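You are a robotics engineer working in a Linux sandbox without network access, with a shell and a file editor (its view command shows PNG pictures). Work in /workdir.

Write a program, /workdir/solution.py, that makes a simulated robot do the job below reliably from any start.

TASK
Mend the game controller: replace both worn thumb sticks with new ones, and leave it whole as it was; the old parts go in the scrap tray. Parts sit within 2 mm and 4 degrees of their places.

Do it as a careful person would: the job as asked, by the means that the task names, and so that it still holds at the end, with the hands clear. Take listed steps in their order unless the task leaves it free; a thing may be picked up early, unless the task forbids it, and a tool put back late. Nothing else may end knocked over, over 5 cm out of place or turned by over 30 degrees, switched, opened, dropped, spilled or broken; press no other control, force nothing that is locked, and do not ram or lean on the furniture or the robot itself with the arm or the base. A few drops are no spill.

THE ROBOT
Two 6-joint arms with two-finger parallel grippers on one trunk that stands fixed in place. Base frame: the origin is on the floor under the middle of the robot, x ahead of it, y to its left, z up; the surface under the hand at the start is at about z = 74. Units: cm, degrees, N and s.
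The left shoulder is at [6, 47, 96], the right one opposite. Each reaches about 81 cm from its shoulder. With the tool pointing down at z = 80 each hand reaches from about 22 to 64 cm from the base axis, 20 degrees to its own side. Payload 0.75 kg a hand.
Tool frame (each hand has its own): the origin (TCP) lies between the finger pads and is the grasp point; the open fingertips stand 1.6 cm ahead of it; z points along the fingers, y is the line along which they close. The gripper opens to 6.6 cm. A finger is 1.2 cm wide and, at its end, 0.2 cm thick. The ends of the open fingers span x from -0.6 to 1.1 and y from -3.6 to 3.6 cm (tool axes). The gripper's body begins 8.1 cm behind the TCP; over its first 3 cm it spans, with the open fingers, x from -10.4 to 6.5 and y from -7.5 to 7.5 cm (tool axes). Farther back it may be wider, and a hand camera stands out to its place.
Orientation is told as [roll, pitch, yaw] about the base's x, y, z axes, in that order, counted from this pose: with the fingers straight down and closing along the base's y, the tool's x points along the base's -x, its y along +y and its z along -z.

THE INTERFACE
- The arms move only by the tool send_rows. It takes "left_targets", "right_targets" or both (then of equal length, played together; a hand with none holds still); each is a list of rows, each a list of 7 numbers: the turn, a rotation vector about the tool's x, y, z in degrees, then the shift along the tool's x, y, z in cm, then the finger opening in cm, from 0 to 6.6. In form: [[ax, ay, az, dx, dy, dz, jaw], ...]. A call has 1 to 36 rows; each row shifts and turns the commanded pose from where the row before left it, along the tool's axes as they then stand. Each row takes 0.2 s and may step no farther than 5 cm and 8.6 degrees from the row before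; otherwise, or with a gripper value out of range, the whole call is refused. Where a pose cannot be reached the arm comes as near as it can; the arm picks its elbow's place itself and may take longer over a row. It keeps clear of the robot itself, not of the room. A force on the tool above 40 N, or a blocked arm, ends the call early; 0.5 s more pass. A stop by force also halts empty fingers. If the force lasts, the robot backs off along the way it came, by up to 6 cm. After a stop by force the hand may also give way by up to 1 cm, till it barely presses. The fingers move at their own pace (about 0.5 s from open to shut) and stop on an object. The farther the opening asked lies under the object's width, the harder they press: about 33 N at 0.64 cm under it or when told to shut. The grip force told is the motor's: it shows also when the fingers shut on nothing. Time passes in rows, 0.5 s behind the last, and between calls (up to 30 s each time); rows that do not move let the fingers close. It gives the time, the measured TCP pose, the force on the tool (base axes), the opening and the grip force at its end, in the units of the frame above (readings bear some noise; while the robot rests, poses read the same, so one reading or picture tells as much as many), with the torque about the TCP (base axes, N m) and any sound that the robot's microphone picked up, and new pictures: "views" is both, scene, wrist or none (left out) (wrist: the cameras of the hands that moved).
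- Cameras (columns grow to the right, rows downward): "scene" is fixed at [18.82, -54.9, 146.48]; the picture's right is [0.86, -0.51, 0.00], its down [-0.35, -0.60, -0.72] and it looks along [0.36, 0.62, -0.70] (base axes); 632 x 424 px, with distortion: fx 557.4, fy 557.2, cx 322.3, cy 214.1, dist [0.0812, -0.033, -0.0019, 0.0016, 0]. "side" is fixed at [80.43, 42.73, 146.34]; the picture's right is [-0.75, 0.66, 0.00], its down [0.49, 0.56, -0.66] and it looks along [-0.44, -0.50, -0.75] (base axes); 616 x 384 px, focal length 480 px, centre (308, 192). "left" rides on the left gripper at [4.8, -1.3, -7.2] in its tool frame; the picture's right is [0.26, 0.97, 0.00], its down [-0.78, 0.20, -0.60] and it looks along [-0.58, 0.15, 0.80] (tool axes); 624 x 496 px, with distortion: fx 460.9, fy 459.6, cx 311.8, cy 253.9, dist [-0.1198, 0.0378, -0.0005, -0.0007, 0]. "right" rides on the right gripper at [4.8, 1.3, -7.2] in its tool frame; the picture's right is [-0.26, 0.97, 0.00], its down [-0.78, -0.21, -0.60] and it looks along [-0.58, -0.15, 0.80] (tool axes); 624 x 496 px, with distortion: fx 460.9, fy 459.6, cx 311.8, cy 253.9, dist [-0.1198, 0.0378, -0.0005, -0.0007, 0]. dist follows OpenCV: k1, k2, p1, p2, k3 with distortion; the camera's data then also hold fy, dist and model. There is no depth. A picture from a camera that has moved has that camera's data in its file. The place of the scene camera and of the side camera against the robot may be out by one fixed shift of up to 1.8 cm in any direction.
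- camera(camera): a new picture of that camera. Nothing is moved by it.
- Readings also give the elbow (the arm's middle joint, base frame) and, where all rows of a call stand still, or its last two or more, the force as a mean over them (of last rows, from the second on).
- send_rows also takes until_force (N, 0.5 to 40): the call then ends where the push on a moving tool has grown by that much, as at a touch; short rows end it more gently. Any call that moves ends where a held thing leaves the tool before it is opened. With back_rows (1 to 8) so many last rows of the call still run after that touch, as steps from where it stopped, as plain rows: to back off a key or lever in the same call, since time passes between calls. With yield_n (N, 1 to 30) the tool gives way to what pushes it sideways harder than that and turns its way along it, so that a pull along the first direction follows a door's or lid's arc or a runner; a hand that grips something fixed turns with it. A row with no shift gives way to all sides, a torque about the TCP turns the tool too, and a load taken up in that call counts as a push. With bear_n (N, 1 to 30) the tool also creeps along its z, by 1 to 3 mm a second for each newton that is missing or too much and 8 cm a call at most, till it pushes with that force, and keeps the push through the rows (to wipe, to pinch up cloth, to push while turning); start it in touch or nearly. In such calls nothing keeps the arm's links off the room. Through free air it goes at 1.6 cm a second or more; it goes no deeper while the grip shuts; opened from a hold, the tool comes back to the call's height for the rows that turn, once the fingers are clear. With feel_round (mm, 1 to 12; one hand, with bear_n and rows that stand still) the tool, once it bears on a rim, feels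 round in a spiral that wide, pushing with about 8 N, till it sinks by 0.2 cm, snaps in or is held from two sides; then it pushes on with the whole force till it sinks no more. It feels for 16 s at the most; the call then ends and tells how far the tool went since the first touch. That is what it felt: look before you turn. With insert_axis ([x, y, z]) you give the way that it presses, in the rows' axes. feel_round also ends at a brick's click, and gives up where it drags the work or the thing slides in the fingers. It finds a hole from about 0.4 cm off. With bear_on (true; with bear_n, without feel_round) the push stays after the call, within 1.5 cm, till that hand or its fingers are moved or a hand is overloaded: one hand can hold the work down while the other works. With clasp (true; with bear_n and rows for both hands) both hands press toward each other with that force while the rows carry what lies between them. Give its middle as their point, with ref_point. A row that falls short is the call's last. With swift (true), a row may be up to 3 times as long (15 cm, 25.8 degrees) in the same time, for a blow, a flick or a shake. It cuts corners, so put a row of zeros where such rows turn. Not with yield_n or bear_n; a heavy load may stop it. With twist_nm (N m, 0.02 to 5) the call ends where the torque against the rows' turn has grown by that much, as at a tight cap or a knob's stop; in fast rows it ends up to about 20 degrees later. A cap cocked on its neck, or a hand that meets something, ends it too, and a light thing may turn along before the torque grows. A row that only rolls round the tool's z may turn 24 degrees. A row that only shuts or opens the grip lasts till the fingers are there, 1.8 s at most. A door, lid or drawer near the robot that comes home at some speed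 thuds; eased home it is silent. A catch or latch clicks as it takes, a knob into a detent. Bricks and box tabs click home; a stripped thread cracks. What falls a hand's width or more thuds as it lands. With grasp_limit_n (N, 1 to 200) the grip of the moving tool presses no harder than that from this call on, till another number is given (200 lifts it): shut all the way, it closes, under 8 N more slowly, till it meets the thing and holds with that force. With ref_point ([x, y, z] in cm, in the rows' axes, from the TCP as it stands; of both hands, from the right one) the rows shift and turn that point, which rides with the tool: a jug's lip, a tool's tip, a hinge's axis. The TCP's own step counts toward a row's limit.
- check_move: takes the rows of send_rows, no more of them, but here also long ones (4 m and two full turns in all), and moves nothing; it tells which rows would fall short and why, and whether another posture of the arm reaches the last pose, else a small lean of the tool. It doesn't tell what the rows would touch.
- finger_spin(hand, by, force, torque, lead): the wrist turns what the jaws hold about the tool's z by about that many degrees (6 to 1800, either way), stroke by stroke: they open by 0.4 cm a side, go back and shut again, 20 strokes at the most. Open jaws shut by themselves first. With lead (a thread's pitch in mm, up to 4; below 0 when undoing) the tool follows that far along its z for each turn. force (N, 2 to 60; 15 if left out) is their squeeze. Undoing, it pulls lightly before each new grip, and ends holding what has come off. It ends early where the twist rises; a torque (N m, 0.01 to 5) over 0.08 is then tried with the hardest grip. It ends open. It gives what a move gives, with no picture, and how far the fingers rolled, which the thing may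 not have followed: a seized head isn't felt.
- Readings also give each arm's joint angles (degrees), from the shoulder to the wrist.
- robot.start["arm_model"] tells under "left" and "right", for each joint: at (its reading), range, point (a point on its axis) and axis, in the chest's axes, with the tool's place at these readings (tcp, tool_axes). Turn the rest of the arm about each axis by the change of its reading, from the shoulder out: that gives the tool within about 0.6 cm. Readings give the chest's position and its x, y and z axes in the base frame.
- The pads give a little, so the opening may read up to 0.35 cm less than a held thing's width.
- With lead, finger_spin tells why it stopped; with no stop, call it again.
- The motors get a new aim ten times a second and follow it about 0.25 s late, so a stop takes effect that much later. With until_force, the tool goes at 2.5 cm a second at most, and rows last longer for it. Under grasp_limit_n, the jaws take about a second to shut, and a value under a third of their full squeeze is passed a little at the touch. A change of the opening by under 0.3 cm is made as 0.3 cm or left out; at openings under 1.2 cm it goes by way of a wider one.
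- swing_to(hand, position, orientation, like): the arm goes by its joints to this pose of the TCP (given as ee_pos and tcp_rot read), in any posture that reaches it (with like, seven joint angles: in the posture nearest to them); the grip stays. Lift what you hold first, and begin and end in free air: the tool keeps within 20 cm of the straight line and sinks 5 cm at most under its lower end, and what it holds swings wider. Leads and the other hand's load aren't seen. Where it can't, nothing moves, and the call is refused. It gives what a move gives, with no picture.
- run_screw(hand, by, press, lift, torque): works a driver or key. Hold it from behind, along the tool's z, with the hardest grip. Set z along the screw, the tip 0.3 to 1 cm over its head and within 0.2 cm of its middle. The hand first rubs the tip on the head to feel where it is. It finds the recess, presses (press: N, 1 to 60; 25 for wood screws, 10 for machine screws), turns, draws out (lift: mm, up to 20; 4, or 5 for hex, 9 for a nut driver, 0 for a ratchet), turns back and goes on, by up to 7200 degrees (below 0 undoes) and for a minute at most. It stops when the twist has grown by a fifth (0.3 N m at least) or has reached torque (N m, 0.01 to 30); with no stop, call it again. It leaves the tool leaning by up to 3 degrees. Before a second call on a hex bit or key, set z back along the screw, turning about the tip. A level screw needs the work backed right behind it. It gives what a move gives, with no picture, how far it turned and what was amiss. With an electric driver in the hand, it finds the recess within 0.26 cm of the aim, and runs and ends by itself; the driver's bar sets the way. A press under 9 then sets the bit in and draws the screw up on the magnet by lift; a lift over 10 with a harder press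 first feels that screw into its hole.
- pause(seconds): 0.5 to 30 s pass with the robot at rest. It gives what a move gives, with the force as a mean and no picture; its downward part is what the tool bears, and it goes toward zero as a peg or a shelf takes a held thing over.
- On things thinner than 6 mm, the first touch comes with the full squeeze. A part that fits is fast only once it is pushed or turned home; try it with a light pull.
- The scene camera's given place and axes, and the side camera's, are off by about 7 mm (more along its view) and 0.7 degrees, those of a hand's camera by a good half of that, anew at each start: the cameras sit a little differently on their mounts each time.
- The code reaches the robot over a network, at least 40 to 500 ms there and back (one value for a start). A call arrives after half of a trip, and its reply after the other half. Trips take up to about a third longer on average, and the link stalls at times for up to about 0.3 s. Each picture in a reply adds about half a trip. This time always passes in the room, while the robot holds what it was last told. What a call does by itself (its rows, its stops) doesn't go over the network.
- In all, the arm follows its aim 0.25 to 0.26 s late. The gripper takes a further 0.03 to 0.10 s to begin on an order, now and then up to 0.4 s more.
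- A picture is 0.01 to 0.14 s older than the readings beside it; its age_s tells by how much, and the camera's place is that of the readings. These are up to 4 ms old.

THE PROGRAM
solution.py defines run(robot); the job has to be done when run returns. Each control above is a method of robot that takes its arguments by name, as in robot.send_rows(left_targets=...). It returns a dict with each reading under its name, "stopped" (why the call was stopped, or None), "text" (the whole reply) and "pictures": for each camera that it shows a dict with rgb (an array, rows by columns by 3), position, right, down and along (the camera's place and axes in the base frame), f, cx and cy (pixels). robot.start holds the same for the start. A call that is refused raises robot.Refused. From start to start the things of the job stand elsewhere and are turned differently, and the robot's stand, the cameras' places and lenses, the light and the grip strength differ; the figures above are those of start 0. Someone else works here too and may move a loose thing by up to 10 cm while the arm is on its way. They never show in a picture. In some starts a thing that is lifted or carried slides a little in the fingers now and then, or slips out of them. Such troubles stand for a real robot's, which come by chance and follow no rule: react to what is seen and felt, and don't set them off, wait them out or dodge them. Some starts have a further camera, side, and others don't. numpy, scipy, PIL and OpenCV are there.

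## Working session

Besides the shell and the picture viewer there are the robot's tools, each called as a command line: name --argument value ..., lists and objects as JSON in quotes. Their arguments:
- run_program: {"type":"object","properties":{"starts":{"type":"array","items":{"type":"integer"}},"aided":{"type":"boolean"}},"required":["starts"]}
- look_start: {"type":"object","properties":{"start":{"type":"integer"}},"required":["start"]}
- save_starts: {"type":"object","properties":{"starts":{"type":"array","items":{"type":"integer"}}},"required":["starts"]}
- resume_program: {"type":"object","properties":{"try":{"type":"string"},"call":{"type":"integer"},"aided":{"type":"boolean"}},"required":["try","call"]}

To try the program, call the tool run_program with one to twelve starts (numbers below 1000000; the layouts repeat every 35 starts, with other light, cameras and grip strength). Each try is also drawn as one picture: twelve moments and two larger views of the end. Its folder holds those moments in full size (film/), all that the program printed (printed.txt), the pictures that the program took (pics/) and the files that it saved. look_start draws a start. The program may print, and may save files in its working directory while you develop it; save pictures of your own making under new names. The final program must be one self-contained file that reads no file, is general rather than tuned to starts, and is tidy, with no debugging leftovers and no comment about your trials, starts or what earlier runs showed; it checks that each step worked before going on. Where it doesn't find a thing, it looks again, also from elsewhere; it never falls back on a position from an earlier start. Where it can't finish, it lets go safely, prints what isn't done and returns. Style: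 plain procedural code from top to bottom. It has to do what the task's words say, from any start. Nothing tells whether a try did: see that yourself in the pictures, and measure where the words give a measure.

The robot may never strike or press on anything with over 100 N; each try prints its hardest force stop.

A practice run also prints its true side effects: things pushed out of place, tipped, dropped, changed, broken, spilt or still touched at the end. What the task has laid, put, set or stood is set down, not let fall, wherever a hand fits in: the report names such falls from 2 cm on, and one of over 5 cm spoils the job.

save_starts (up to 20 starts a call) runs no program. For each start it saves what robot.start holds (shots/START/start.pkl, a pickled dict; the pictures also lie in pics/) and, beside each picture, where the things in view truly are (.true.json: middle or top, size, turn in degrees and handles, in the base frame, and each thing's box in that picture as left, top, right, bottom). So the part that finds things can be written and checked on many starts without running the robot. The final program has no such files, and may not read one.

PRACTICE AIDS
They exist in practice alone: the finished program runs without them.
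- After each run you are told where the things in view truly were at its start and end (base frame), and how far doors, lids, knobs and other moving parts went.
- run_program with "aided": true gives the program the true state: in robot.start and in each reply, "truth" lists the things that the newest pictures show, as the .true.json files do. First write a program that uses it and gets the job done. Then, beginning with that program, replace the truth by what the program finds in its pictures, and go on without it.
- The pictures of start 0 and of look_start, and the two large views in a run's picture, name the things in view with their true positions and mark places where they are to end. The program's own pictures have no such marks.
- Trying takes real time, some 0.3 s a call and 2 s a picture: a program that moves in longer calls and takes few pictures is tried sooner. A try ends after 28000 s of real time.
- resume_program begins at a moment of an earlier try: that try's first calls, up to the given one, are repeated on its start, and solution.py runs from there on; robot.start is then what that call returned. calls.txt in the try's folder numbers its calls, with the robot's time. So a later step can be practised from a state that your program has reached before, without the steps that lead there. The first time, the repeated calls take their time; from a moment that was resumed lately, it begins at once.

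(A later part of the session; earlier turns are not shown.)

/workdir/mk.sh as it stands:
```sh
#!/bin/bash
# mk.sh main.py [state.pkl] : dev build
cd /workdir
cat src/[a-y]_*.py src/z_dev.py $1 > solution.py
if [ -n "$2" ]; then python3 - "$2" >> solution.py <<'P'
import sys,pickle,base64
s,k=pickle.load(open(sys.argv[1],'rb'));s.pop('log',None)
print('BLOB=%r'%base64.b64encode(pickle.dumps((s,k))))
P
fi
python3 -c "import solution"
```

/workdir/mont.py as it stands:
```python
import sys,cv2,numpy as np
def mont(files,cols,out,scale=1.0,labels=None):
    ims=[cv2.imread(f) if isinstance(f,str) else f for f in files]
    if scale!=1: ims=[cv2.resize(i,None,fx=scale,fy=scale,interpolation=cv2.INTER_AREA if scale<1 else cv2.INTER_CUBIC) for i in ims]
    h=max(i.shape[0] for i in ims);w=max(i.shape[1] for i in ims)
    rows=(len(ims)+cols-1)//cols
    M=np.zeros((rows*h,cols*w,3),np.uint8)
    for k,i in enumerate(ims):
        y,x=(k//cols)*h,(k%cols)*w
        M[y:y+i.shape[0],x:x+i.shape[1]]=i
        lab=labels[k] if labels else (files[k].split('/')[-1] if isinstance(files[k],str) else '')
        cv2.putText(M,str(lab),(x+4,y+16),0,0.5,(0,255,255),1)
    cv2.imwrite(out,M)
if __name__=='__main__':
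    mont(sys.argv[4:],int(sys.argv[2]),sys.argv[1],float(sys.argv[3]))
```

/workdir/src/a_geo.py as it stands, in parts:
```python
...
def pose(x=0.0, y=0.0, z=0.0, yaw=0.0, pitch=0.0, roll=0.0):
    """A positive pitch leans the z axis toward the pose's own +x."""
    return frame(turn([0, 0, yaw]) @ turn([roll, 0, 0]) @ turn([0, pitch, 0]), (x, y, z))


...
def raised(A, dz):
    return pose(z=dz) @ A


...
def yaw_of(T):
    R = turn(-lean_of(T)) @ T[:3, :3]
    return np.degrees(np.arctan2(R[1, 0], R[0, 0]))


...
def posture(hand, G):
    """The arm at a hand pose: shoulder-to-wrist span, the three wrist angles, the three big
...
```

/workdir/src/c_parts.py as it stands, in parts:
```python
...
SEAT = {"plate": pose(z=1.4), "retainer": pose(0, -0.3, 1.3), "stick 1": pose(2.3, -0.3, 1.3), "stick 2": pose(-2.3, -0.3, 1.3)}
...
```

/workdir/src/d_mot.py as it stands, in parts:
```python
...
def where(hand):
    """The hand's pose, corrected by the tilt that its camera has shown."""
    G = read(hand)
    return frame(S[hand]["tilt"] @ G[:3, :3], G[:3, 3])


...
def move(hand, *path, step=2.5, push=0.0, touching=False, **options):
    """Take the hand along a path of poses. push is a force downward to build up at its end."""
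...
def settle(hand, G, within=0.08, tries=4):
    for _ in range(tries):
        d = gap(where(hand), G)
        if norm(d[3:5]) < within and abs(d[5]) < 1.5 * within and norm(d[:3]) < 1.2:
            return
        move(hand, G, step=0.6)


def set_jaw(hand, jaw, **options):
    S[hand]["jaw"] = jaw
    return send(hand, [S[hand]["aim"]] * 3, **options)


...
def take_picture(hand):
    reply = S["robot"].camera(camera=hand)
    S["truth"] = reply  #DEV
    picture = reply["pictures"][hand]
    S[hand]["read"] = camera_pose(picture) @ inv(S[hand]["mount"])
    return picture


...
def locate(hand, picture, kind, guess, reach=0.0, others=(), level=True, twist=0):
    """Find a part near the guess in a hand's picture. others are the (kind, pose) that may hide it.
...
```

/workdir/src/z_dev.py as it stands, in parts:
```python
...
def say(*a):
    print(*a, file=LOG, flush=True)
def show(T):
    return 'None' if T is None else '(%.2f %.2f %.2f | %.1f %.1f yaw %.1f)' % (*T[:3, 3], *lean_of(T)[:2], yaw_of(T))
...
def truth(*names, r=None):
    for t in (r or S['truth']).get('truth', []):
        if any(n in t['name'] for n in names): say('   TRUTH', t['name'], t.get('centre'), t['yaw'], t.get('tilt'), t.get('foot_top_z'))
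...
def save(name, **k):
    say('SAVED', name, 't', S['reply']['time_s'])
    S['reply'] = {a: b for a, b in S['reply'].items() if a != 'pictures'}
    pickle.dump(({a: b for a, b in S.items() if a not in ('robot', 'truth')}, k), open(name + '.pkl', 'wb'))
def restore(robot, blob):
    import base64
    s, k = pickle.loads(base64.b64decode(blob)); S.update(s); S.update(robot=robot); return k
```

run_program --starts '[1]' --aided true

```text
start 1: the program ran to its end; ended at 127 s after 99 calls; force stops 0; side effects: none; picture: runs/011_start1/film.png
truly, at the start (base frame, cm): game controller middle [37.7, 6.8, 75.1], turned -104.0 degrees; new thumb stick middle [48.6, 10.4, 75.3], turned 78.0 degrees; new thumb stick middle [51.2, 18.1, 75.3], turned -68.0 degrees; stick retainer middle [39.8, 6.3, 75.7], turned -104.0 degrees; controller faceplate middle [40.1, 6.2, 76.1], turned -104.0 degrees; worn thumb stick middle [40.3, 8.5, 76.6], turned -104.0 degrees; worn thumb stick middle [39.2, 4.1, 76.6], turned -104.0 degrees; scrap top [48.8, -12.0, 74.4], turned -90.0 degrees; scrap tray middle [48.8, -12.0, 75.4], turned -90.0 degrees; cloth tray middle [41.8, -35.0, 75.1], turned -90.0 degrees; flat battery middle [41.8, 51.0, 75.4], turned -90.0 degrees; phone frame middle [32.6, 51.0, 75.4], turned -90.0 degrees; large parts rest middle [41.8, 51.0, 74.9], turned -90.0 degrees; phone back shell middle [51.0, 51.0, 75.5], turned -90.0 degrees; controller leaflet middle [70.4, 8.6, 87.3], turned -87.0 degrees
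truly, at the end (base frame, cm): game controller middle [38.3, 7.3, 75.1], turned -105.0 degrees; new thumb stick middle [48.6, 10.4, 75.3], turned 78.0 degrees; new thumb stick middle [51.2, 18.1, 75.3], turned -68.0 degrees; stick retainer middle [38.3, 26.7, 74.4], turned -106.0 degrees; controller faceplate middle [30.3, 26.8, 74.6], turned -106.0 degrees; worn thumb stick middle [44.2, 30.0, 75.3], turned -105.0 degrees; worn thumb stick middle [44.4, 23.6, 75.3], turned -106.0 degrees; scrap top [48.8, -12.0, 74.4], turned -90.0 degrees; scrap tray middle [48.8, -12.0, 75.4], turned -90.0 degrees; cloth tray middle [41.8, -35.0, 75.1], turned -90.0 degrees; controller leaflet middle [70.4, 8.6, 87.3], turned -87.0 degrees
```

```bash
cd /workdir && cut -c1-190 runs/011_start1/log.txt | grep -v "^      miss" | head -150
```

```text
  t=3.8 l (44.95 25.59 91.74 | 0.3 0.7 yaw 75.6) F [-6.0, 3.8, -0.1] jaw 6.6 lag [ 0.21  0.09 -0.15]
  t=6.5 r (31.91 2.99 83.54 | 4.5 -14.8 yaw 0.8) F [-3.5, -8.7, 0.7] jaw 6.6 lag [ 0.02  0.21 -0.09]
  see#1 r controller 232/245 (39.85 6.63 74.06 | -0.2 -0.7 yaw -102.7) hand in it (5.30 -6.83 9.55 | 12.7 7.7 yaw 103.5)
  t=8.3 r (31.97 3.08 83.49 | 4.7 -14.1 yaw 0.7) F [-3.2, -9.8, -0.3] jaw 5.5 lag [-0.04  0.12 -0.04]
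  t=10.2 r (31.42 1.42 78.17 | 9.4 -40.1 yaw -1.8) F [0.8, 1.6, 2.9] jaw 5.5 lag [-0.49 -0.2  -0.67]
  see#2 r controller 129/177 (39.43 6.71 73.76 | -0.4 0.4 yaw -102.5) hand in it (6.95 -6.68 4.36 | 37.4 18.4 yaw 100.6)
  t=12.0 r (32.43 1.95 75.92 | 10.1 -40.0 yaw -1.6) F [-2.2, -6.8, 2.6] jaw 5.5 lag [-0.04  0.17 -0.2 ]
  see#3 r controller 142/180 (39.53 6.73 73.85 | 0.1 -0.0 yaw -102.8) hand in it (6.24 -5.86 2.12 | 36.8 18.6 yaw 101.2)
  t=13.9 r (33.45 2.36 74.92 | 9.9 -39.9 yaw -1.5) F [-3.5, -6.5, 2.8] jaw 5.5 lag [-0.1   0.07 -0.28]
  see#4 r controller 132/184 (39.59 6.68 73.86 | -0.0 -0.2 yaw -103.1) hand in it (5.60 -4.98 1.09 | 36.4 18.7 yaw 101.5)
   TRUTH game controller [37.7, 6.8, 75.1] -104.0 0 [74.0, 76.1]
  t=15.7 r (33.51 2.45 74.95 | 10.2 -39.7 yaw -1.4) F [-2.5, -6.7, 3.7] jaw 2.99 lag [-0.16 -0.02 -0.31]
  t=17.8 r (33.59 2.53 74.87 | 10.5 -40.0 yaw -0.8) F [-1.9, -2.3, 10.6] jaw 2.99 lag [-0.39 -0.71 -1.48]
  see#5 r controller 91/127 (39.57 7.02 73.92 | -0.1 -0.7 yaw -103.4) hand in it (5.77 -4.75 1.07 | 35.8 19.3 yaw 102.4)
   TRUTH game controller [37.9, 7.2, 75.1] -104.0 1 [73.9, 76.3]
  t=20.8 l (40.10 6.53 81.79 | -18.7 4.4 yaw 76.4) F [-5.0, 5.1, 1.4] jaw 6.6 lag [-0.13 -0.49 -0.15]
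  see#6 l controller 251/261 (40.38 6.37 74.69 | -3.5 1.5 yaw -99.9) hand in it (0.31 -0.19 7.08 | -0.3 -15.4 yaw 176.1)
  t=22.4 l (40.63 6.78 78.41 | -19.5 3.5 yaw 80.3) F [-0.9, -1.1, 2.5] jaw 6.6 lag [-0.32  0.17 -0.39]
  see#7 l controller 226/251 (40.94 6.85 74.76 | 0.3 -0.1 yaw -99.4) hand in it (0.05 -0.07 3.67 | -0.3 -20.0 yaw 179.7)
  t=24.3 l (40.89 6.74 76.84 | -20.1 3.1 yaw 80.4) F [1.1, -1.1, 2.8] jaw 6.6 lag [-0.29  0.28 -0.56]
  t=25.4 l (40.89 6.79 76.66 | -19.9 3.2 yaw 80.4) F [-5.0, 4.2, 2.4] jaw 6.6 lag [ 0.17 -0.03 -0.15]
  see#8 l controller 207/247 (41.01 6.85 74.75 | 0.1 -0.1 yaw -99.3) hand in it (0.03 0.12 1.95 | -0.0 -20.3 yaw 179.7)
  t=27.2 l (40.89 6.77 76.65 | -20.0 3.4 yaw 80.4) F [-5.0, 4.8, 4.1] jaw 5.32 lag [ 0.17 -0.01 -0.14]
  see#9 l controller 205/247 (41.12 6.79 74.74 | 0.0 0.0 yaw -99.8) hand in it (0.01 0.01 1.95 | 0.1 -20.3 yaw -179.8)
  t=31.4 l (41.19 6.70 79.85 | -20.3 3.3 yaw 80.4) F [0.3, -0.5, -4.6] jaw 5.32 lag [ 0.46 -0.27  1.47] heard: pop
   holder (33.66 2.56 74.88 | 10.6 -39.4 yaw -0.8) [-1.1, -2.0, 10.2]
   TRUTH game controller [38.0, 7.1, 75.1] -105.0 1 [73.9, 76.3]
   TRUTH stick retainer [40.0, 6.6, 75.8] -105.0 1 [75.3, 76.2]
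   TRUTH controller faceplate [40.7, 6.5, 79.3] -104.0 1 [78.6, 80.0]
   TRUTH worn thumb stick [40.6, 8.8, 76.6] -105.0 1 [75.3, 77.9]
   TRUTH worn thumb stick [39.4, 4.4, 76.6] -105.0 1 [75.3, 77.9]
  see#10 l plate 219/247 (41.41 6.69 79.35 | -0.2 -0.1 yaw -99.9) hand in it (0.01 0.01 0.55 | 0.1 -20.3 yaw -179.8)
  t=35.1 l (30.98 26.50 79.52 | -20.9 2.8 yaw 80.5) F [5.8, -2.2, -3.4] jaw 5.32 lag [0.03 0.46 0.16]
  t=36.4 l (30.93 27.12 75.80 | -19.9 3.9 yaw 80.5) F [-4.0, 1.7, 1.8] jaw 5.32 lag [ 0.15  0.31 -0.21]
  t=37.8 l (31.02 27.10 75.08 | -20.0 3.4 yaw 80.4) F [1.8, -0.2, 4.8] jaw 5.32 lag [-0.56  0.24 -0.48]
   TRUTH controller faceplate [30.3, 26.8, 74.8] -106.0 1 [74.0, 75.5]
  t=39.6 l (30.99 27.09 75.02 | -20.1 3.4 yaw 80.2) F [1.5, -0.6, 2.6] jaw 6.6 lag [-0.53  0.25 -0.42]
  t=41.6 l (31.17 26.98 79.40 | -20.3 3.1 yaw 79.0) F [-0.9, -0.4, -5.1] jaw 6.6 lag [ 0.38 -0.01  0.33]
   TRUTH controller faceplate [30.3, 26.8, 74.6] -106.0 0 [74.0, 75.3]
  see#11 l plate 262/262 (31.14 26.93 74.49 | 0.7 -0.3 yaw -100.1) hand in it (-0.13 0.27 4.92 | 0.5 -21.2 yaw 179.2)
  t=43.6 l (31.22 26.97 79.44 | -21.0 3.3 yaw 79.3) F [-1.7, 0.6, -4.0] jaw 4.71 lag [ 0.33 -0.    0.29]
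  t=46.3 l (40.72 7.07 80.62 | -18.9 3.8 yaw 80.6) F [-5.6, 5.7, 1.6] jaw 4.71 lag [-0.06 -0.1  -0.02]
  see#12 l retainer 138/140 (40.60 6.73 76.08 | -0.5 2.0 yaw -100.3) hand in it (-0.33 0.11 4.58 | 1.5 -18.3 yaw -179.4)
  see#13 l board 141/192 (41.09 6.69 74.86 | -1.0 -1.0 yaw -100.3) hand in it (-0.27 -0.12 5.80 | 0.4 -17.5 yaw -179.3)
  t=48.2 l (40.78 6.99 77.82 | -19.2 3.5 yaw 80.5) F [1.9, -1.4, 2.8] jaw 4.71 lag [-0.22  0.31 -0.4 ]
  see#14 l retainer 138/139 (40.89 6.85 76.11 | 1.3 0.3 yaw -100.1) hand in it (-0.19 0.11 1.73 | 0.5 -20.7 yaw -179.5)
  t=49.9 l (40.90 6.85 76.44 | -20.3 3.5 yaw 80.0) F [-5.4, 5.3, 3.7] jaw 4.69 lag [-0.12 -0.33 -0.02]
  see#15 l retainer 135/137 (40.88 6.81 76.10 | -0.1 -0.1 yaw -100.0) hand in it (-0.07 0.24 0.36 | -0.1 -20.5 yaw 180.0)
  t=51.7 l (40.83 6.76 76.45 | -20.1 3.7 yaw 79.7) F [-5.1, 6.2, 3.7] jaw 3.61 lag [-0.05 -0.25 -0.03]
  see#16 l retainer 119/126 (41.05 6.70 76.06 | 0.2 0.1 yaw -100.7) hand in it (-0.06 0.00 0.40 | 0.2 -20.5 yaw -179.6)
  t=55.8 l (40.97 6.53 79.70 | -20.1 4.0 yaw 78.8) F [0.1, -0.1, -4.0] jaw 3.61 lag [ 0.34 -0.42  1.51] heard: pop, pop
   holder (33.82 2.55 74.87 | 10.4 -39.5 yaw -1.2) [-1.2, -1.3, 9.6]
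   TRUTH game controller [38.2, 7.1, 75.1] -106.0 1 [73.9, 76.3]
   TRUTH stick retainer [40.4, 6.3, 79.0] -106.0 1 [78.5, 79.5]
   TRUTH worn thumb stick [40.9, 8.7, 76.8] -107.0 1 [75.5, 78.1]
   TRUTH worn thumb stick [39.6, 4.3, 76.6] -106.0 1 [75.3, 77.9]
  see#17 l retainer 140/162 (41.17 6.46 79.32 | -0.3 0.4 yaw -101.5) hand in it (-0.06 0.01 0.40 | 0.4 -20.1 yaw -179.7)
  t=59.2 l (39.07 26.81 79.54 | -20.6 3.2 yaw 80.0) F [6.3, -2.2, -2.4] jaw 3.61 lag [-0.02  0.21  0.35]
  t=60.5 l (38.87 27.14 75.95 | -20.2 4.2 yaw 80.0) F [-0.7, -0.3, 2.1] jaw 3.61 lag [-0.37  0.29 -0.59]
  t=62.2 l (39.04 26.92 74.98 | -20.6 3.5 yaw 79.9) F [-1.8, 0.0, 6.7] jaw 3.61 lag [-0.56  0.19 -0.61]
   TRUTH stick retainer [38.3, 26.7, 74.5] -106.0 1 [74.0, 74.9]
  t=63.7 l (39.10 26.91 74.80 | -20.4 3.0 yaw 80.1) F [2.5, 0.9, 4.4] jaw 4.71 lag [-0.62  0.19 -0.44]
  t=65.6 l (39.38 26.79 78.92 | -20.6 2.4 yaw 79.6) F [-0.6, 0.5, -4.2] jaw 4.71 lag [ 0.29 -0.19  0.62]
   TRUTH stick retainer [38.3, 26.7, 74.4] -106.0 0 [74.0, 74.8]
  see#18 l retainer 184/184 (39.24 26.68 74.55 | -0.3 0.2 yaw -100.6) hand in it (-0.15 0.33 4.40 | 1.6 -20.3 yaw -179.9)
  t=67.6 l (39.41 26.74 79.01 | -20.2 2.0 yaw 79.5) F [1.8, -0.1, -3.9] jaw 3.41 lag [ 0.26 -0.14  0.53]
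  t=70.1 l (40.87 9.19 82.37 | -19.4 3.9 yaw 79.5) F [-6.2, 5.0, 0.5] jaw 3.41 lag [-0.   -0.15 -0.02]
  see#19 l board 127/140 (41.42 6.49 74.93 | -1.0 -0.3 yaw -101.0) hand in it (-2.47 -0.76 7.52 | -0.5 -18.9 yaw -179.3)
  t=71.7 l (41.55 9.21 79.37 | -19.1 4.0 yaw 79.8) F [0.1, -0.4, 2.3] jaw 3.41 lag [-0.18  0.18 -0.38]
  see#20 l board 136/148 (41.52 6.58 74.84 | 0.2 -0.5 yaw -100.8) hand in it (-2.64 -0.23 4.52 | -0.8 -19.8 yaw -179.4)
  t=73.7 l (41.54 8.82 77.93 | -19.7 3.8 yaw 79.2) F [1.4, -1.6, 1.4] jaw 3.41 lag [-0.42 -0.02 -0.41]
  t=74.8 l (41.62 8.91 77.90 | -19.8 3.9 yaw 79.2) F [-6.2, 3.8, 3.0] jaw 3.41 lag [ 0.2  -0.04 -0.1 ]
  see#21 l board 128/140 (41.55 6.61 74.86 | 0.0 -0.3 yaw -100.7) hand in it (-2.31 -0.13 3.06 | -0.4 -20.2 yaw 179.8)
  t=76.5 l (41.65 8.93 77.89 | -19.7 4.2 yaw 79.1) F [-3.9, 3.1, 2.1] jaw 1.69 lag [ 0.17 -0.05 -0.08]
  t=80.4 l (41.84 8.80 81.27 | -19.9 3.6 yaw 78.5) F [0.3, -0.7, -5.5] jaw 1.69 lag [ 0.47 -0.27  1.37]
   holder (33.83 2.56 74.87 | 10.5 -39.5 yaw -1.1) [-0.5, 0.1, 9.0]
   TRUTH game controller [38.2, 7.1, 75.1] -106.0 1 [73.9, 76.3]
   TRUTH stick retainer [38.3, 26.7, 74.4] -106.0 0 [74.0, 74.8]
   TRUTH worn thumb stick [41.2, 8.6, 80.2] -105.0 5 [78.8, 81.6]
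   TRUTH worn thumb stick [39.7, 4.3, 76.6] -106.0 1 [75.3, 77.9]
  t=83.5 l (45.11 29.44 79.30 | -20.8 3.5 yaw 79.6) F [0.8, -0.1, 2.4] jaw 1.69 lag [-0.36  0.55 -0.34]
  t=84.6 l (44.78 29.91 77.26 | -19.6 4.4 yaw 79.1) F [-0.3, 0.1, 2.0] jaw 1.69 lag [-0.26  0.66 -0.39]
  t=86.3 l (45.07 30.05 76.37 | -19.8 4.1 yaw 79.5) F [-7.4, 0.8, 4.2] jaw 1.69 lag [ 0.24  0.5  -0.19]
   TRUTH worn thumb stick [44.3, 29.9, 75.4] -105.0 7 [74.0, 76.9]
   TRUTH worn thumb stick [39.7, 4.3, 76.6] -106.0 1 [75.3, 77.9]
  t=88.0 l (45.21 30.10 76.39 | -19.7 4.0 yaw 79.3) F [-6.4, 1.5, 1.5] jaw 3.39 lag [ 0.1   0.45 -0.21]
  t=89.9 l (45.39 30.21 80.70 | -19.9 3.4 yaw 79.2) F [-0.2, -0.3, -4.1] jaw 3.39 lag [0.6  0.34 0.77]
   TRUTH worn thumb stick [44.2, 30.0, 75.3] -105.0 0 [74.0, 76.5]
   TRUTH worn thumb stick [39.7, 4.3, 76.6] -106.0 1 [75.3, 77.9]
  see#22 l worn 123/150 (45.07 29.98 74.87 | -0.1 -0.1 yaw -100.2) hand in it (-0.32 0.51 5.86 | 0.1 -20.0 yaw 179.3)
  t=91.7 l (45.44 30.22 80.75 | -19.9 3.3 yaw 79.1) F [-0.7, -1.0, -4.3] jaw 3.39 lag [0.55 0.33 0.72]
  t=94.8 l (40.72 4.61 81.06 | -18.8 4.0 yaw 79.1) F [-7.1, 6.3, 0.4] jaw 3.39 lag [ 0.   -0.08 -0.16]
  see#23 l board 212/245 (40.95 6.67 74.84 | 0.4 0.7 yaw -101.1) hand in it (2.01 0.32 6.26 | 0.5 -19.4 yaw -180.0)
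  t=96.4 l (40.42 4.72 77.81 | -19.2 3.7 yaw 79.4) F [0.1, -0.1, 2.3] jaw 3.39 lag [-0.54  0.01 -0.53]
  see#24 l board 168/191 (41.16 6.71 74.83 | 0.2 -0.4 yaw -100.8) hand in it (2.02 -0.14 3.01 | -0.4 -19.8 yaw -179.7)
  t=98.4 l (40.40 4.59 76.31 | -19.6 3.8 yaw 79.3) F [1.0, 0.0, 1.9] jaw 3.39 lag [-0.55 -0.07 -0.47]
  t=99.5 l (40.30 4.49 76.34 | -19.6 3.9 yaw 79.1) F [-3.5, 3.9, -0.2] jaw 3.39 lag [ 0.   -0.47  0.4 ]
  t=100.5 l (40.49 4.34 76.48 | -19.9 3.7 yaw 78.8) F [-3.1, 3.0, -1.1] jaw 3.39 lag [ 0.24 -0.3   0.59]
  t=101.6 l (40.36 4.47 76.34 | -19.8 3.7 yaw 78.9) F [7.2, -6.5, -4.7] jaw 3.39 lag [ 0.14 -0.05  0.99]
  see#25 l board 153/177 (41.19 6.71 74.79 | 0.1 -0.1 yaw -100.7) hand in it (2.33 -0.15 1.57 | -0.0 -20.1 yaw 179.6)
  t=103.4 l (40.30 4.49 76.36 | -19.7 3.9 yaw 79.0) F [3.2, -5.7, -1.3] jaw 2.29 lag [ 0.21 -0.08  0.97]
  t=107.3 l (40.35 4.48 79.56 | -19.6 3.7 yaw 79.0) F [0.7, 0.2, -4.9] jaw 2.29 lag [ 0.45 -0.37  1.52] heard: pop
   holder (33.82 2.63 74.88 | 10.7 -39.6 yaw -0.9) [0.0, -0.5, 7.9]
   TRUTH game controller [38.2, 7.2, 75.1] -105.0 1 [73.9, 76.3]
   TRUTH stick retainer [38.3, 26.7, 74.4] -106.0 0 [74.0, 74.8]
   TRUTH worn thumb stick [44.2, 30.0, 75.3] -105.0 0 [74.0, 76.5]
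   TRUTH worn thumb stick [39.9, 4.3, 79.8] -105.0 1 [78.5, 81.1]
  t=110.2 l (45.08 24.01 79.11 | -20.2 3.2 yaw 80.2) F [6.2, -2.6, -4.1] jaw 2.29 lag [-0.13  0.04  0.77]
  t=111.5 l (44.44 24.00 75.67 | -19.6 4.6 yaw 79.4) F [-1.9, 1.4, 2.7] jaw 2.29 lag [-0.41 -0.1  -0.2 ]
  t=113.1 l (44.99 23.78 75.03 | -19.9 3.9 yaw 79.1) F [-5.7, 0.9, 2.5] jaw 2.29 lag [ 0.17  0.21 -0.1 ]
   TRUTH worn thumb stick [44.2, 30.0, 75.3] -105.0 0 [74.0, 76.5]
   TRUTH worn thumb stick [44.4, 23.6, 75.4] -106.0 0 [74.1, 76.6]
  t=114.9 l (45.16 23.72 75.04 | -20.0 3.5 yaw 79.4) F [-2.6, 0.4, 1.8] jaw 3.39 lag [ 0.01  0.27 -0.11]
  t=116.7 l (45.49 23.53 79.50 | -20.5 3.0 yaw 79.1) F [0.1, -0.3, -4.0] jaw 3.39 lag [0.49 0.02 0.91]
   TRUTH worn thumb stick [44.2, 30.0, 75.3] -105.0 0 [74.0, 76.5]
   TRUTH worn thumb stick [44.4, 23.6, 75.3] -106.0 0 [74.0, 76.5]
  see#26 l worn 122/150 (45.24 23.62 74.89 | -0.2 0.0 yaw -100.9) hand in it (0.00 0.53 4.64 | 1.0 -20.4 yaw 179.9)
  t=118.4 r (33.88 2.73 74.88 | 10.7 -39.5 yaw -0.8) F [-0.5, -4.7, 3.2] jaw 2.99 lag [-0.16 -0.04 -0.3 ]
  t=120.7 r (33.90 2.75 74.89 | 10.7 -39.6 yaw -0.9) F [0.0, -1.5, 0.8] jaw 5.5 lag [-0.18 -0.06 -0.31]
  t=124.6 r (29.65 -24.81 92.59 | 1.0 0.1 yaw 30.3) F [-0.7, 0.1, -4.7] jaw 5.5 lag [0.37 0.12 0.34]
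  t=127.0 l (40.63 4.77 81.12 | 0.8 0.1 yaw 78.8) F [-7.5, 7.7, 0.6] jaw 3.39 lag [-0.04 -0.14  0.23]
  see#27 l board 195/221 (40.45 6.78 74.26 | -0.3 1.6 yaw -101.6) hand in it (1.99 0.62 6.81 | 1.3 1.4 yaw -179.6)
   TRUTH game controller [38.3, 7.3, 75.1] -105.0 0 [74.0, 76.1]
SAVED state t 127.0
```

```bash
cd /workdir
ls runs/011_start1/pics | grep png | tr '\n' ' '; R=runs/011_start1; python3 mont.py v/a.png 3 1 $R/see005* $R/see009* $R/see016* $R/see017* $R/see022* $(ls $R/pics/*left.png | tail -1)
```

```text
000_left.png 000_right.png 000_scene.png 000_side.png 004_right.png 007_right.png 010_right.png 012_right.png 016_right.png 018_left.png 020_left.png 024_left.png 026_left.png 029_left.png 030_left.png 035_left.png 038_left.png 039_left.png 043_left.png 044_left.png 046_left.png 049_left.png 051_left.png 054_left.png 055_left.png 060_left.png 063_left.png 064_left.png 068_left.png 070_left.png 074_left.png 078_left.png 083_left.png 086_left.png 087_left.png 091_left.png 093_left.png 099_left.png 103_left.png 108_left.png 111_left.png 112_left.png 118_left.png 
```

View /workdir/v/a.png

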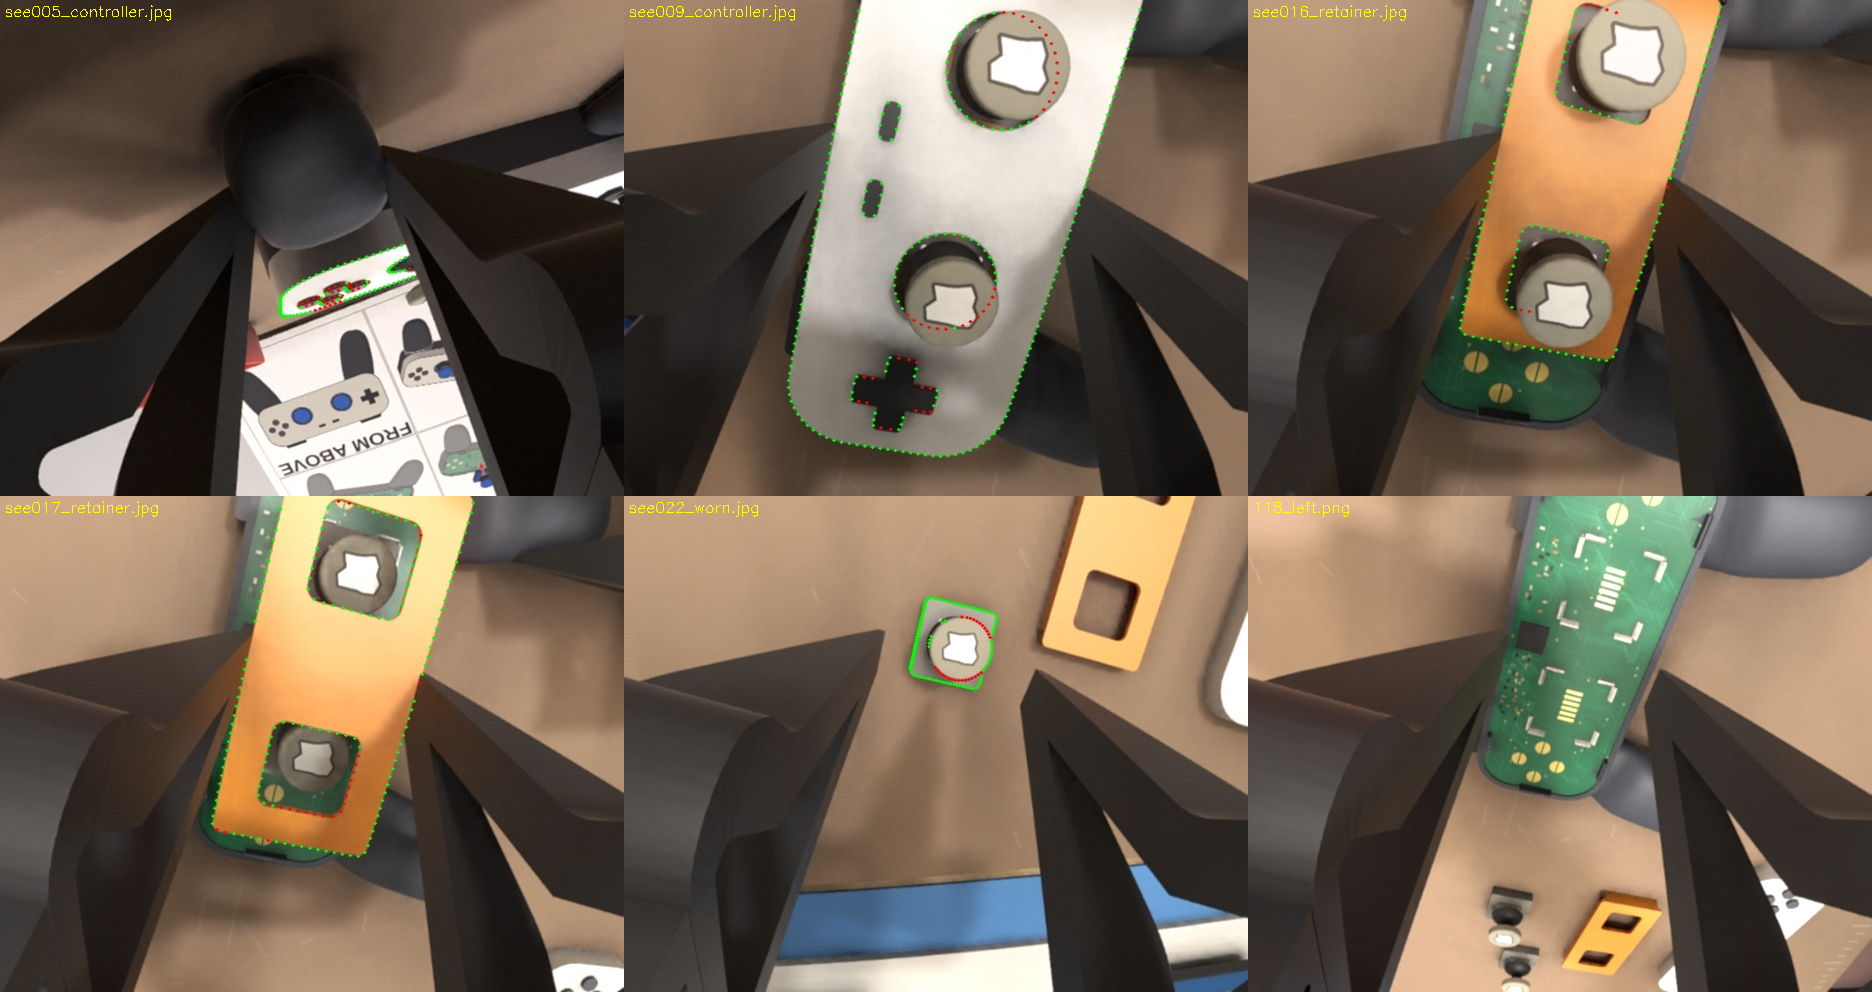

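```bash
cd /workdir && cat > e3.py <<'E'
def see(hand, kind, guess, **k):
    T = locate(hand, take_picture(hand), kind, guess, **k)
    return guess if T is None else T
def fetch(h, kind, T, grip, jaw):
    set_jaw(h, jaw); A = where(h); move(h, raised(A, max(0, 80.5 - A[2, 3])), raised(T @ grip, 5.5))
    T = see(h, kind, T, reach=2.5, twist=8)
    move(h, raised(T @ grip, 2)); T = see(h, kind, T, reach=0.4)
    move(h, T @ grip, step=0.5); settle(h, T @ grip); T = see(h, kind, T)
    set_jaw(h, 0); move(h, raised(where(h), 4.5), step=1)
    T = see(h, kind, where(h) @ inv(grip), level=False); return inv(where(h)) @ T
def insert(h, kind, held, W, seat, jaw, name, heights, others):
    move(h, raised(W @ seat, heights[0]) @ inv(held))
    for k, dz in enumerate(heights):
        for t in range(3):
            p = take_picture(h)
            T = locate(h, p, kind, where(h) @ held, level=False)
            if T is not None: held = inv(where(h)) @ T
            V = locate(h, p, 'board', W, reach=1.0 if k == t == 0 else 0, others=[(kind, where(h) @ held), *others(W)])
            if V is not None: W = V
            E = inv(W @ seat) @ where(h) @ held; say('   OFF', show(E))
            if k == 0 or norm(E[:2, 3]) < 0.06 or t == 2: break
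            move(h, raised(W @ seat, dz) @ inv(held), step=0.4)
        truth(name, 'game')
        if k + 1 < len(heights): move(h, raised(W @ seat, heights[k + 1]) @ inv(held), step=0.4)
    G = W @ seat @ inv(held)
    for f in (0.1, 4, 8, 12, 16, 20):
        heard = move(h, raised(G, 0.0) if f < 1 else where(h), step=0.3, push=f)
        p = take_picture(h); truth(name, 'game')
        T = locate(h, p, kind, where(h) @ held, level=False); V = locate(h, p, 'board', W, others=[(kind, where(h) @ held), *others(W)])
        if T is not None and V is not None: say('   PRESSED', f, show(inv(V @ seat) @ T))
        if 'heard' in heard: break
    move(h, where(h), touching=True); set_jaw(h, jaw); move(h, raised(where(h), 4), step=0.7); take_picture(h); truth(name, 'game')
    return W
def run(robot):
    k = restore(robot, BLOB); h = 'left'; W, PP, PR, news = k['W'], k['PP'], k['PR'], k['news']
    sticks = []
    for T, s, z in zip(news, ('stick 1', 'stick 2'), (0.3, 1.75)):
        grip = min((pose(0, 0, z, y, 20) for y in (0, 180)), key=lambda g: posture(h, T @ g)[0])
        if yaw_of(grip) < 90 and yaw_of(grip) > -90: T = T @ pose(yaw=180); grip = pose(0, 0, z, 180, 20)
        held = fetch(h, 'new', raised(T, 0.7), grip, 3.6)
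        W = insert(h, 'new', held, W, SEAT[s], 3.4, 'new', (3.5, 1.5, 0.7), lambda W: [('new', W @ SEAT[q]) for q in sticks]); sticks.append(s)
    save('state1', W=W, PP=PP, PR=PR)
    knobs = lambda W: [('new', W @ SEAT[q]) for q in sticks]
    held = fetch(h, 'retainer', PR, pose(0, 0, 0.4, 180, 20), 5)
    W = insert(h, 'retainer', held, W, SEAT['retainer'], 4.5, 'retain', (4, 2.9, 1.2, 0.7), knobs)
    save('state2', W=W, PP=PP, PR=PR)
    held = fetch(h, 'plate', PP, pose(0, 0, 0.55, 180, 20), 6.6)
    W = insert(h, 'plate', held, W, SEAT['plate'], 6.6, 'face', (4, 2.9), knobs)
E
./mk.sh e3.py runs/011_start1/state.pkl
```

```text
(no output)
```

resume_program --try "runs/011_start1" --call 99 --aided true

```text
start 1: the program ran to its end; ended at 319 s after 171 calls; force stops 3, the hardest at 43 N; side effects: none; picture: runs/012_start1/film.png
truly, at the start (base frame, cm): game controller middle [37.7, 6.8, 75.1], turned -104.0 degrees; new thumb stick middle [48.6, 10.4, 75.3], turned 78.0 degrees; new thumb stick middle [51.2, 18.1, 75.3], turned -68.0 degrees; stick retainer middle [39.8, 6.3, 75.7], turned -104.0 degrees; controller faceplate middle [40.1, 6.2, 76.1], turned -104.0 degrees; worn thumb stick middle [40.3, 8.5, 76.6], turned -104.0 degrees; worn thumb stick middle [39.2, 4.1, 76.6], turned -104.0 degrees; scrap top [48.8, -12.0, 74.4], turned -90.0 degrees; scrap tray middle [48.8, -12.0, 75.4], turned -90.0 degrees; cloth tray middle [41.8, -35.0, 75.1], turned -90.0 degrees; flat battery middle [41.8, 51.0, 75.4], turned -90.0 degrees; phone frame middle [32.6, 51.0, 75.4], turned -90.0 degrees; large parts rest middle [41.8, 51.0, 74.9], turned -90.0 degrees; phone back shell middle [51.0, 51.0, 75.5], turned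 -90.0 degrees; controller leaflet middle [70.4, 8.6, 87.3], turned -87.0 degrees
truly, at the end (base frame, cm): game controller middle [38.5, 7.5, 75.1], turned -106.0 degrees; new thumb stick middle [40.4, 3.9, 76.8], turned 71.0 degrees; new thumb stick middle [40.8, 8.3, 77.0], turned -110.0 degrees; stick retainer middle [40.1, 6.1, 77.3], turned -93.0 degrees; controller faceplate middle [41.0, 4.6, 78.3], turned -100.0 degrees; worn thumb stick middle [44.2, 30.0, 75.3], turned -105.0 degrees; worn thumb stick middle [44.4, 23.6, 75.3], turned -106.0 degrees; scrap top [48.8, -12.0, 74.4], turned -90.0 degrees; scrap tray middle [48.8, -12.0, 75.4], turned -90.0 degrees; cloth tray middle [41.8, -35.0, 75.1], turned -90.0 degrees; controller leaflet middle [70.4, 8.6, 87.3], turned -87.0 degrees
```

```bash
cd /workdir && cut -c1-170 runs/012_start1/log.txt | grep -v "^      miss\|TRUTH game" | sed 's/hand in it.*//' | head -120
```

```text
  t=128.6 l (40.66 4.78 81.11 | 1.1 -1.6 yaw 79.0) F [-3.4, 5.2, 0.2] jaw 3.7 lag [-0.08 -0.15  0.24]
  t=130.4 l (48.88 10.66 80.85 | -19.5 3.7 yaw 79.0) F [-8.8, 5.8, 0.8] jaw 3.7 lag [-0.02 -0.1  -0.13]
  see#1 l new 136/153 (49.38 10.48 75.10 | -0.6 -0.6 yaw -97.5) 
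  t=132.2 l (49.13 10.50 77.36 | -20.5 2.3 yaw 81.9) F [0.7, -0.5, 2.9] jaw 3.7 lag [-0.38 -0.03 -0.52]
  see#2 l new 147/152 (49.43 10.59 75.01 | -0.7 -0.7 yaw -97.3) 
  t=134.4 l (49.03 10.56 75.05 | -20.3 2.6 yaw 82.5) F [-5.4, 2.5, 4.5] jaw 3.67 lag [ 0.14  0.2  -0.26]
  t=135.4 l (49.66 10.35 75.46 | -20.8 1.5 yaw 82.4) F [-1.0, 0.4, -3.6] jaw 3.7 lag [ 0.84 -0.12  1.57]
  t=136.5 l (49.48 10.53 75.38 | -20.7 1.5 yaw 82.7) F [8.9, -6.1, -4.4] jaw 3.7 lag [0.35 0.2  1.07]
  t=137.6 l (49.38 10.62 75.27 | -20.6 2.1 yaw 82.4) F [-8.1, 4.8, 1.4] jaw 3.7 lag [ 0.34  0.21 -0.02]
  see#3 l new 130/136 (49.44 10.61 74.95 | -0.5 -0.7 yaw -96.9) 
  t=139.3 l (49.41 10.60 75.29 | -20.7 2.1 yaw 82.6) F [-5.3, 2.5, 2.8] jaw 2.31 lag [ 0.31  0.23 -0.04]
  t=141.2 l (49.60 10.63 79.72 | -20.8 2.1 yaw 82.5) F [-0.4, 0.8, -3.8] jaw 2.31 lag [ 0.58 -0.09  1.62]
  see#4 l new 109/117 (49.80 10.52 79.47 | -0.2 0.2 yaw -96.0) 
  t=143.4 l (39.86 4.85 79.51 | -20.1 3.6 yaw 76.7) F [7.2, -5.8, -3.0] jaw 2.31 lag [-0.09 -0.22  0.96]
  see#5 l new 112/116 (40.07 4.71 79.30 | 0.4 -0.5 yaw -101.9) 
  see#6 l board 147/171 (41.28 6.95 74.82 | -0.1 -0.5 yaw -100.7) 
   OFF (0.12 -0.44 3.18 | -0.1 0.4 yaw -1.2)
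   TRUTH new thumb stick [39.3, 4.5, 79.6] 73.0 0 [78.4, 80.9]
   TRUTH new thumb stick [51.2, 18.1, 75.3] -68.0 0 [74.0, 76.5]
  t=145.6 l (40.19 5.25 77.28 | -19.8 4.2 yaw 78.6) F [-5.8, 5.5, 0.9] jaw 2.31 lag [ 0.27 -0.04  0.06]
  see#7 l new 112/115 (40.39 5.12 77.05 | 0.8 0.5 yaw -100.5) 
  see#8 l board 128/150 (41.29 6.94 74.78 | 0.1 -0.2 yaw -100.5) 
   OFF (-0.34 -0.24 0.98 | -0.8 0.6 yaw 0.1)
  t=147.2 l (40.95 4.57 78.03 | -21.0 3.1 yaw 78.3) F [-0.4, -0.6, -3.9] jaw 2.31 lag [ 0.33 -0.68  1.72]
  see#9 l new 113/116 (41.16 4.41 77.83 | -0.4 -0.7 yaw -100.6) 
  see#10 l board 163/187 (41.24 6.89 74.82 | 0.0 0.2 yaw -100.6) 
   OFF (0.15 0.67 1.71 | 0.9 -0.2 yaw -0.0)
  t=148.8 l (40.64 4.72 77.92 | -20.9 3.4 yaw 78.6) F [6.3, -5.6, -3.7] jaw 2.31 lag [-0.15 -0.23  1.22]
  see#11 l new 113/116 (40.86 4.60 77.69 | -0.3 -0.2 yaw -100.4) 
  see#12 l board 153/177 (41.30 6.93 74.78 | 0.0 0.1 yaw -100.6) 
   OFF (0.07 0.30 1.61 | 0.3 -0.2 yaw 0.2)
   TRUTH new thumb stick [40.0, 4.4, 78.1] 75.0 0 [76.8, 79.3]
   TRUTH new thumb stick [51.2, 18.1, 75.3] -68.0 0 [74.0, 76.5]
  t=150.6 l (40.38 4.99 76.89 | -20.1 4.0 yaw 78.1) F [-3.1, 3.6, 2.4] jaw 2.31 lag [-0.32 -0.02 -0.16]
  see#13 l new 113/118 (40.58 4.83 76.70 | 0.2 0.3 yaw -100.5) 
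  see#14 l board 132/154 (41.30 6.93 74.80 | 0.1 -0.2 yaw -100.5) 
   OFF (-0.11 -0.01 0.61 | -0.5 0.1 yaw 0.0)
  t=152.0 l (40.40 4.97 76.91 | -20.3 4.2 yaw 78.1) F [1.6, -0.6, -3.3] jaw 2.31 lag [ 0.28 -0.5   1.45]
  see#15 l new 110/115 (40.60 4.82 76.72 | 0.1 0.4 yaw -100.7) 
  see#16 l board 135/157 (41.28 6.92 74.80 | -0.0 0.0 yaw -100.5) 
   OFF (-0.11 0.01 0.62 | -0.3 0.1 yaw -0.2)
  t=153.4 l (40.66 4.93 77.02 | -20.2 3.6 yaw 78.1) F [0.2, 0.3, -3.9] jaw 2.31 lag [ 0.2  -0.58  1.45]
  see#17 l new 113/117 (40.88 4.78 76.86 | 0.2 -0.1 yaw -100.7) 
  see#18 l board 141/164 (41.27 6.91 74.80 | -0.1 0.0 yaw -100.5) 
   OFF (-0.12 0.30 0.76 | 0.1 0.3 yaw -0.1)
   TRUTH new thumb stick [40.1, 4.6, 77.2] 74.0 0 [75.9, 78.5]
   TRUTH new thumb stick [51.2, 18.1, 75.3] -68.0 0 [74.0, 76.5]
  t=156.2 l (40.73 4.67 76.66 | -20.9 3.4 yaw 78.3) F [-3.8, 4.0, 5.9] jaw 2.31 lag [-0.35 -0.03 -0.42]
   TRUTH new thumb stick [40.1, 4.3, 76.8] 75.0 0 [75.5, 78.1]
   TRUTH new thumb stick [51.2, 18.1, 75.3] -68.0 0 [74.0, 76.5]
  see#19 l new 107/115 (40.93 4.51 76.41 | -0.3 -0.3 yaw -100.6) 
  see#20 l board 143/167 (41.31 6.91 74.78 | 0.1 -0.0 yaw -100.5) 
   PRESSED 0.1 (0.13 0.37 0.33 | 0.3 -0.2 yaw -0.1)
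  t=158.6 l (40.89 4.48 76.64 | -21.1 3.4 yaw 78.3) F [-3.8, 2.6, 6.4] jaw 2.31 lag [-0.39  0.16 -0.65]
   TRUTH new thumb stick [40.2, 4.1, 76.8] 75.0 0 [75.5, 78.1]
   TRUTH new thumb stick [51.2, 18.1, 75.3] -68.0 0 [74.0, 76.5]
  see#21 l new 109/115 (41.09 4.33 76.44 | -0.5 -0.3 yaw -100.5) 
  see#22 l board 143/167 (41.29 6.88 74.79 | 0.0 0.1 yaw -100.5) 
   PRESSED 4 (0.25 0.57 0.35 | 0.4 -0.4 yaw 0.0)
  t=160.9 l (41.06 4.31 76.64 | -21.2 3.2 yaw 78.5) F [-4.3, 4.8, 11.9] jaw 2.31 lag [-0.66  0.38 -1.26]
   TRUTH new thumb stick [40.4, 4.0, 76.8] 75.0 0 [75.5, 78.1]
   TRUTH new thumb stick [51.2, 18.1, 75.3] -68.0 0 [74.0, 76.5]
  see#23 l new 108/114 (41.27 4.19 76.42 | -0.3 -0.4 yaw -100.3) 
  see#24 l board 149/167 (41.30 6.89 74.78 | 0.0 0.0 yaw -100.5) 
   PRESSED 8 (0.36 0.77 0.34 | 0.5 -0.3 yaw 0.3)
  t=163.3 l (41.18 4.20 76.63 | -21.5 3.5 yaw 78.7) F [-6.0, 6.6, 17.1] jaw 2.31 lag [-0.85  0.58 -1.92]
   TRUTH new thumb stick [40.5, 3.9, 76.8] 75.0 0 [75.5, 78.1]
   TRUTH new thumb stick [51.2, 18.1, 75.3] -68.0 0 [74.0, 76.5]
  see#25 l new 103/115 (41.38 4.06 76.41 | -0.2 -0.3 yaw -100.3) 
  see#26 l board 149/166 (41.33 6.83 74.77 | 0.0 0.0 yaw -100.5) 
   PRESSED 12 (0.42 0.86 0.34 | 0.3 -0.1 yaw 0.2)
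  t=165.7 l (41.32 4.01 76.64 | -22.1 3.9 yaw 79.2) F [-3.3, 4.6, 21.7] jaw 2.31 lag [-1.14  0.86 -2.57]
   TRUTH new thumb stick [40.6, 3.7, 76.8] 75.0 0 [75.5, 78.1]
   TRUTH new thumb stick [51.2, 18.1, 75.3] -68.0 0 [74.0, 76.5]
  see#27 l new 105/115 (41.53 3.88 76.43 | -0.1 -0.2 yaw -100.2) 
  see#28 l board 142/163 (41.34 6.81 74.80 | -0.0 -0.0 yaw -100.5) 
   PRESSED 16 (0.55 1.02 0.33 | 0.2 -0.1 yaw 0.3)
  t=168.1 l (41.42 3.88 76.52 | -22.4 4.6 yaw 79.7) F [-3.5, 5.0, 22.7] jaw 2.31 lag [-1.36  1.03 -3.09]
   TRUTH new thumb stick [40.7, 3.6, 76.8] 75.0 4 [75.4, 78.1]
   TRUTH new thumb stick [51.2, 18.1, 75.3] -68.0 0 [74.0, 76.5]
  see#29 l new 93/99 (41.62 3.76 76.42 | -4.4 -0.9 yaw -99.9) 
  see#30 l board 132/154 (41.39 6.73 74.81 | -0.0 -0.0 yaw -100.5) 
   PRESSED 20 (0.58 1.07 0.31 | 1.7 -4.2 yaw 0.6)
  t=169.5 l (41.52 3.74 76.53 | -22.2 4.7 yaw 79.8) F [-5.4, 3.7, 2.0] jaw 2.31 lag [-0.09 -0.09 -0.07]
  t=171.0 l (41.54 3.72 76.53 | -22.3 4.6 yaw 79.8) F [-2.7, 2.2, 1.6] jaw 3.41 lag [-0.11 -0.07 -0.07]
  t=173.0 l (41.98 3.34 80.72 | -22.8 4.2 yaw 79.7) F [-0.1, 0.1, -4.9] jaw 3.41 lag [ 0.1  -0.51  1.71]
   TRUTH new thumb stick [40.8, 3.6, 76.8] 76.0 8 [75.3, 78.2]
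   TRUTH new thumb stick [51.2, 18.1, 75.3] -68.0 0 [74.0, 76.5]
  t=175.1 l (42.01 3.29 80.85 | -22.8 4.1 yaw 79.6) F [3.6, -1.4, -3.4] jaw 3.7 lag [ 0.08 -0.46  1.58]
  t=177.8 l (51.10 18.11 82.33 | -18.9 -7.3 yaw 112.1) F [6.0, -2.8, -3.1] jaw 3.7 lag [0.08 0.12 0.84]
  see#31 l new 115/141 (52.05 18.47 74.94 | -0.5 -0.5 yaw -63.3) 
  t=179.5 l (51.95 18.38 78.53 | -18.2 -9.1 yaw 116.4) F [1.6, -1.7, 2.6] jaw 3.7 lag [-0.24  0.42 -0.49]
  see#32 l new 167/173 (52.08 18.59 74.78 | -0.8 -0.7 yaw -62.9) 
  t=181.7 l (52.08 18.63 76.65 | -18.7 -10.0 yaw 117.9) F [0.7, -1.5, 1.9] jaw 3.7 lag [-0.3   0.42 -0.6 ]
  see#33 l new 137/153 (52.11 18.72 74.72 | -0.8 -0.8 yaw -62.7) 
  t=183.5 l (52.00 18.70 76.54 | -18.7 -10.0 yaw 117.8) F [-2.3, 0.6, 3.6] jaw 1.69 lag [-0.22  0.35 -0.49]
  t=185.4 l (52.07 18.69 80.98 | -18.8 -10.1 yaw 117.3) F [-0.6, 0.3, -4.5] jaw 1.69 lag [ 0.55 -0.01  1.4 ]
  see#34 l new 81/88 (52.39 18.84 79.10 | -0.6 -1.9 yaw -63.2) 
  t=188.3 l (41.34 9.34 81.45 | -19.2 4.1 yaw 80.6) F [-5.3, 4.3, 1.0] jaw 1.69 lag [-0.05 -0.35 -0.03]
  see#35 l new 80/89 (41.59 9.42 79.58 | 0.2 -0.5 yaw -100.3) 
  see#36 l board 64/66 (41.72 6.54 74.80 | -0.6 0.8 yaw -100.4) 
   OFF (-0.45 -0.41 3.51 | 1.2 1.1 yaw 0.1)
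   TRUTH new thumb stick [40.8, 3.6, 76.8] 76.0 8 [75.3, 78.2]
   TRUTH new thumb stick [40.9, 9.3, 80.0] -105.0 1 [78.7, 81.3]
  t=190.8 l (41.91 8.85 79.30 | -19.2 4.6 yaw 80.4) F [-5.7, 4.1, 1.7] jaw 1.69 lag [ 0.23 -0.07  0.08]
  see#37 l new 80/89 (42.17 8.92 77.51 | 0.1 -0.2 yaw -100.5) 
  see#38 l board 76/76 (41.84 6.54 74.81 | 0.1 -0.6 yaw -100.2) 
   OFF (-0.11 0.23 1.39 | -0.4 -0.1 yaw -0.3)
  t=192.1 l (41.93 8.78 79.63 | -19.5 4.8 yaw 80.3) F [7.7, -4.5, -3.6] jaw 1.69 lag [-0.18 -0.32  0.94]
  see#39 l new 80/89 (42.20 8.88 77.83 | -0.1 -0.1 yaw -100.7) 
  see#40 l board 77/77 (41.79 6.57 74.83 | -0.1 -0.2 yaw -100.2) 
   OFF (-0.05 0.30 1.71 | -0.1 -0.0 yaw -0.4)
  t=193.5 l (41.85 8.69 79.47 | -19.2 4.6 yaw 80.8) F [6.3, -4.3, -3.7] jaw 1.69 lag [-0.16 -0.21  0.92]
  see#41 l new 78/88 (42.09 8.78 77.65 | 0.3 -0.2 yaw -100.3) 
  see#42 l board 75/76 (41.76 6.57 74.80 | 0.0 -0.1 yaw -100.2) 
   OFF (0.06 0.24 1.54 | 0.1 0.2 yaw -0.1)
   TRUTH new thumb stick [40.8, 3.6, 76.8] 76.0 8 [75.3, 78.2]
   TRUTH new thumb stick [41.3, 8.6, 78.0] -105.0 0 [76.8, 79.3]
  t=195.3 l (41.76 8.71 78.48 | -19.3 4.6 yaw 81.1) F [0.8, -1.4, 2.0] jaw 1.69 lag [-0.3   0.33 -0.36]
  see#43 l new 75/88 (42.00 8.79 76.64 | 0.0 -0.4 yaw -100.2) 
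```

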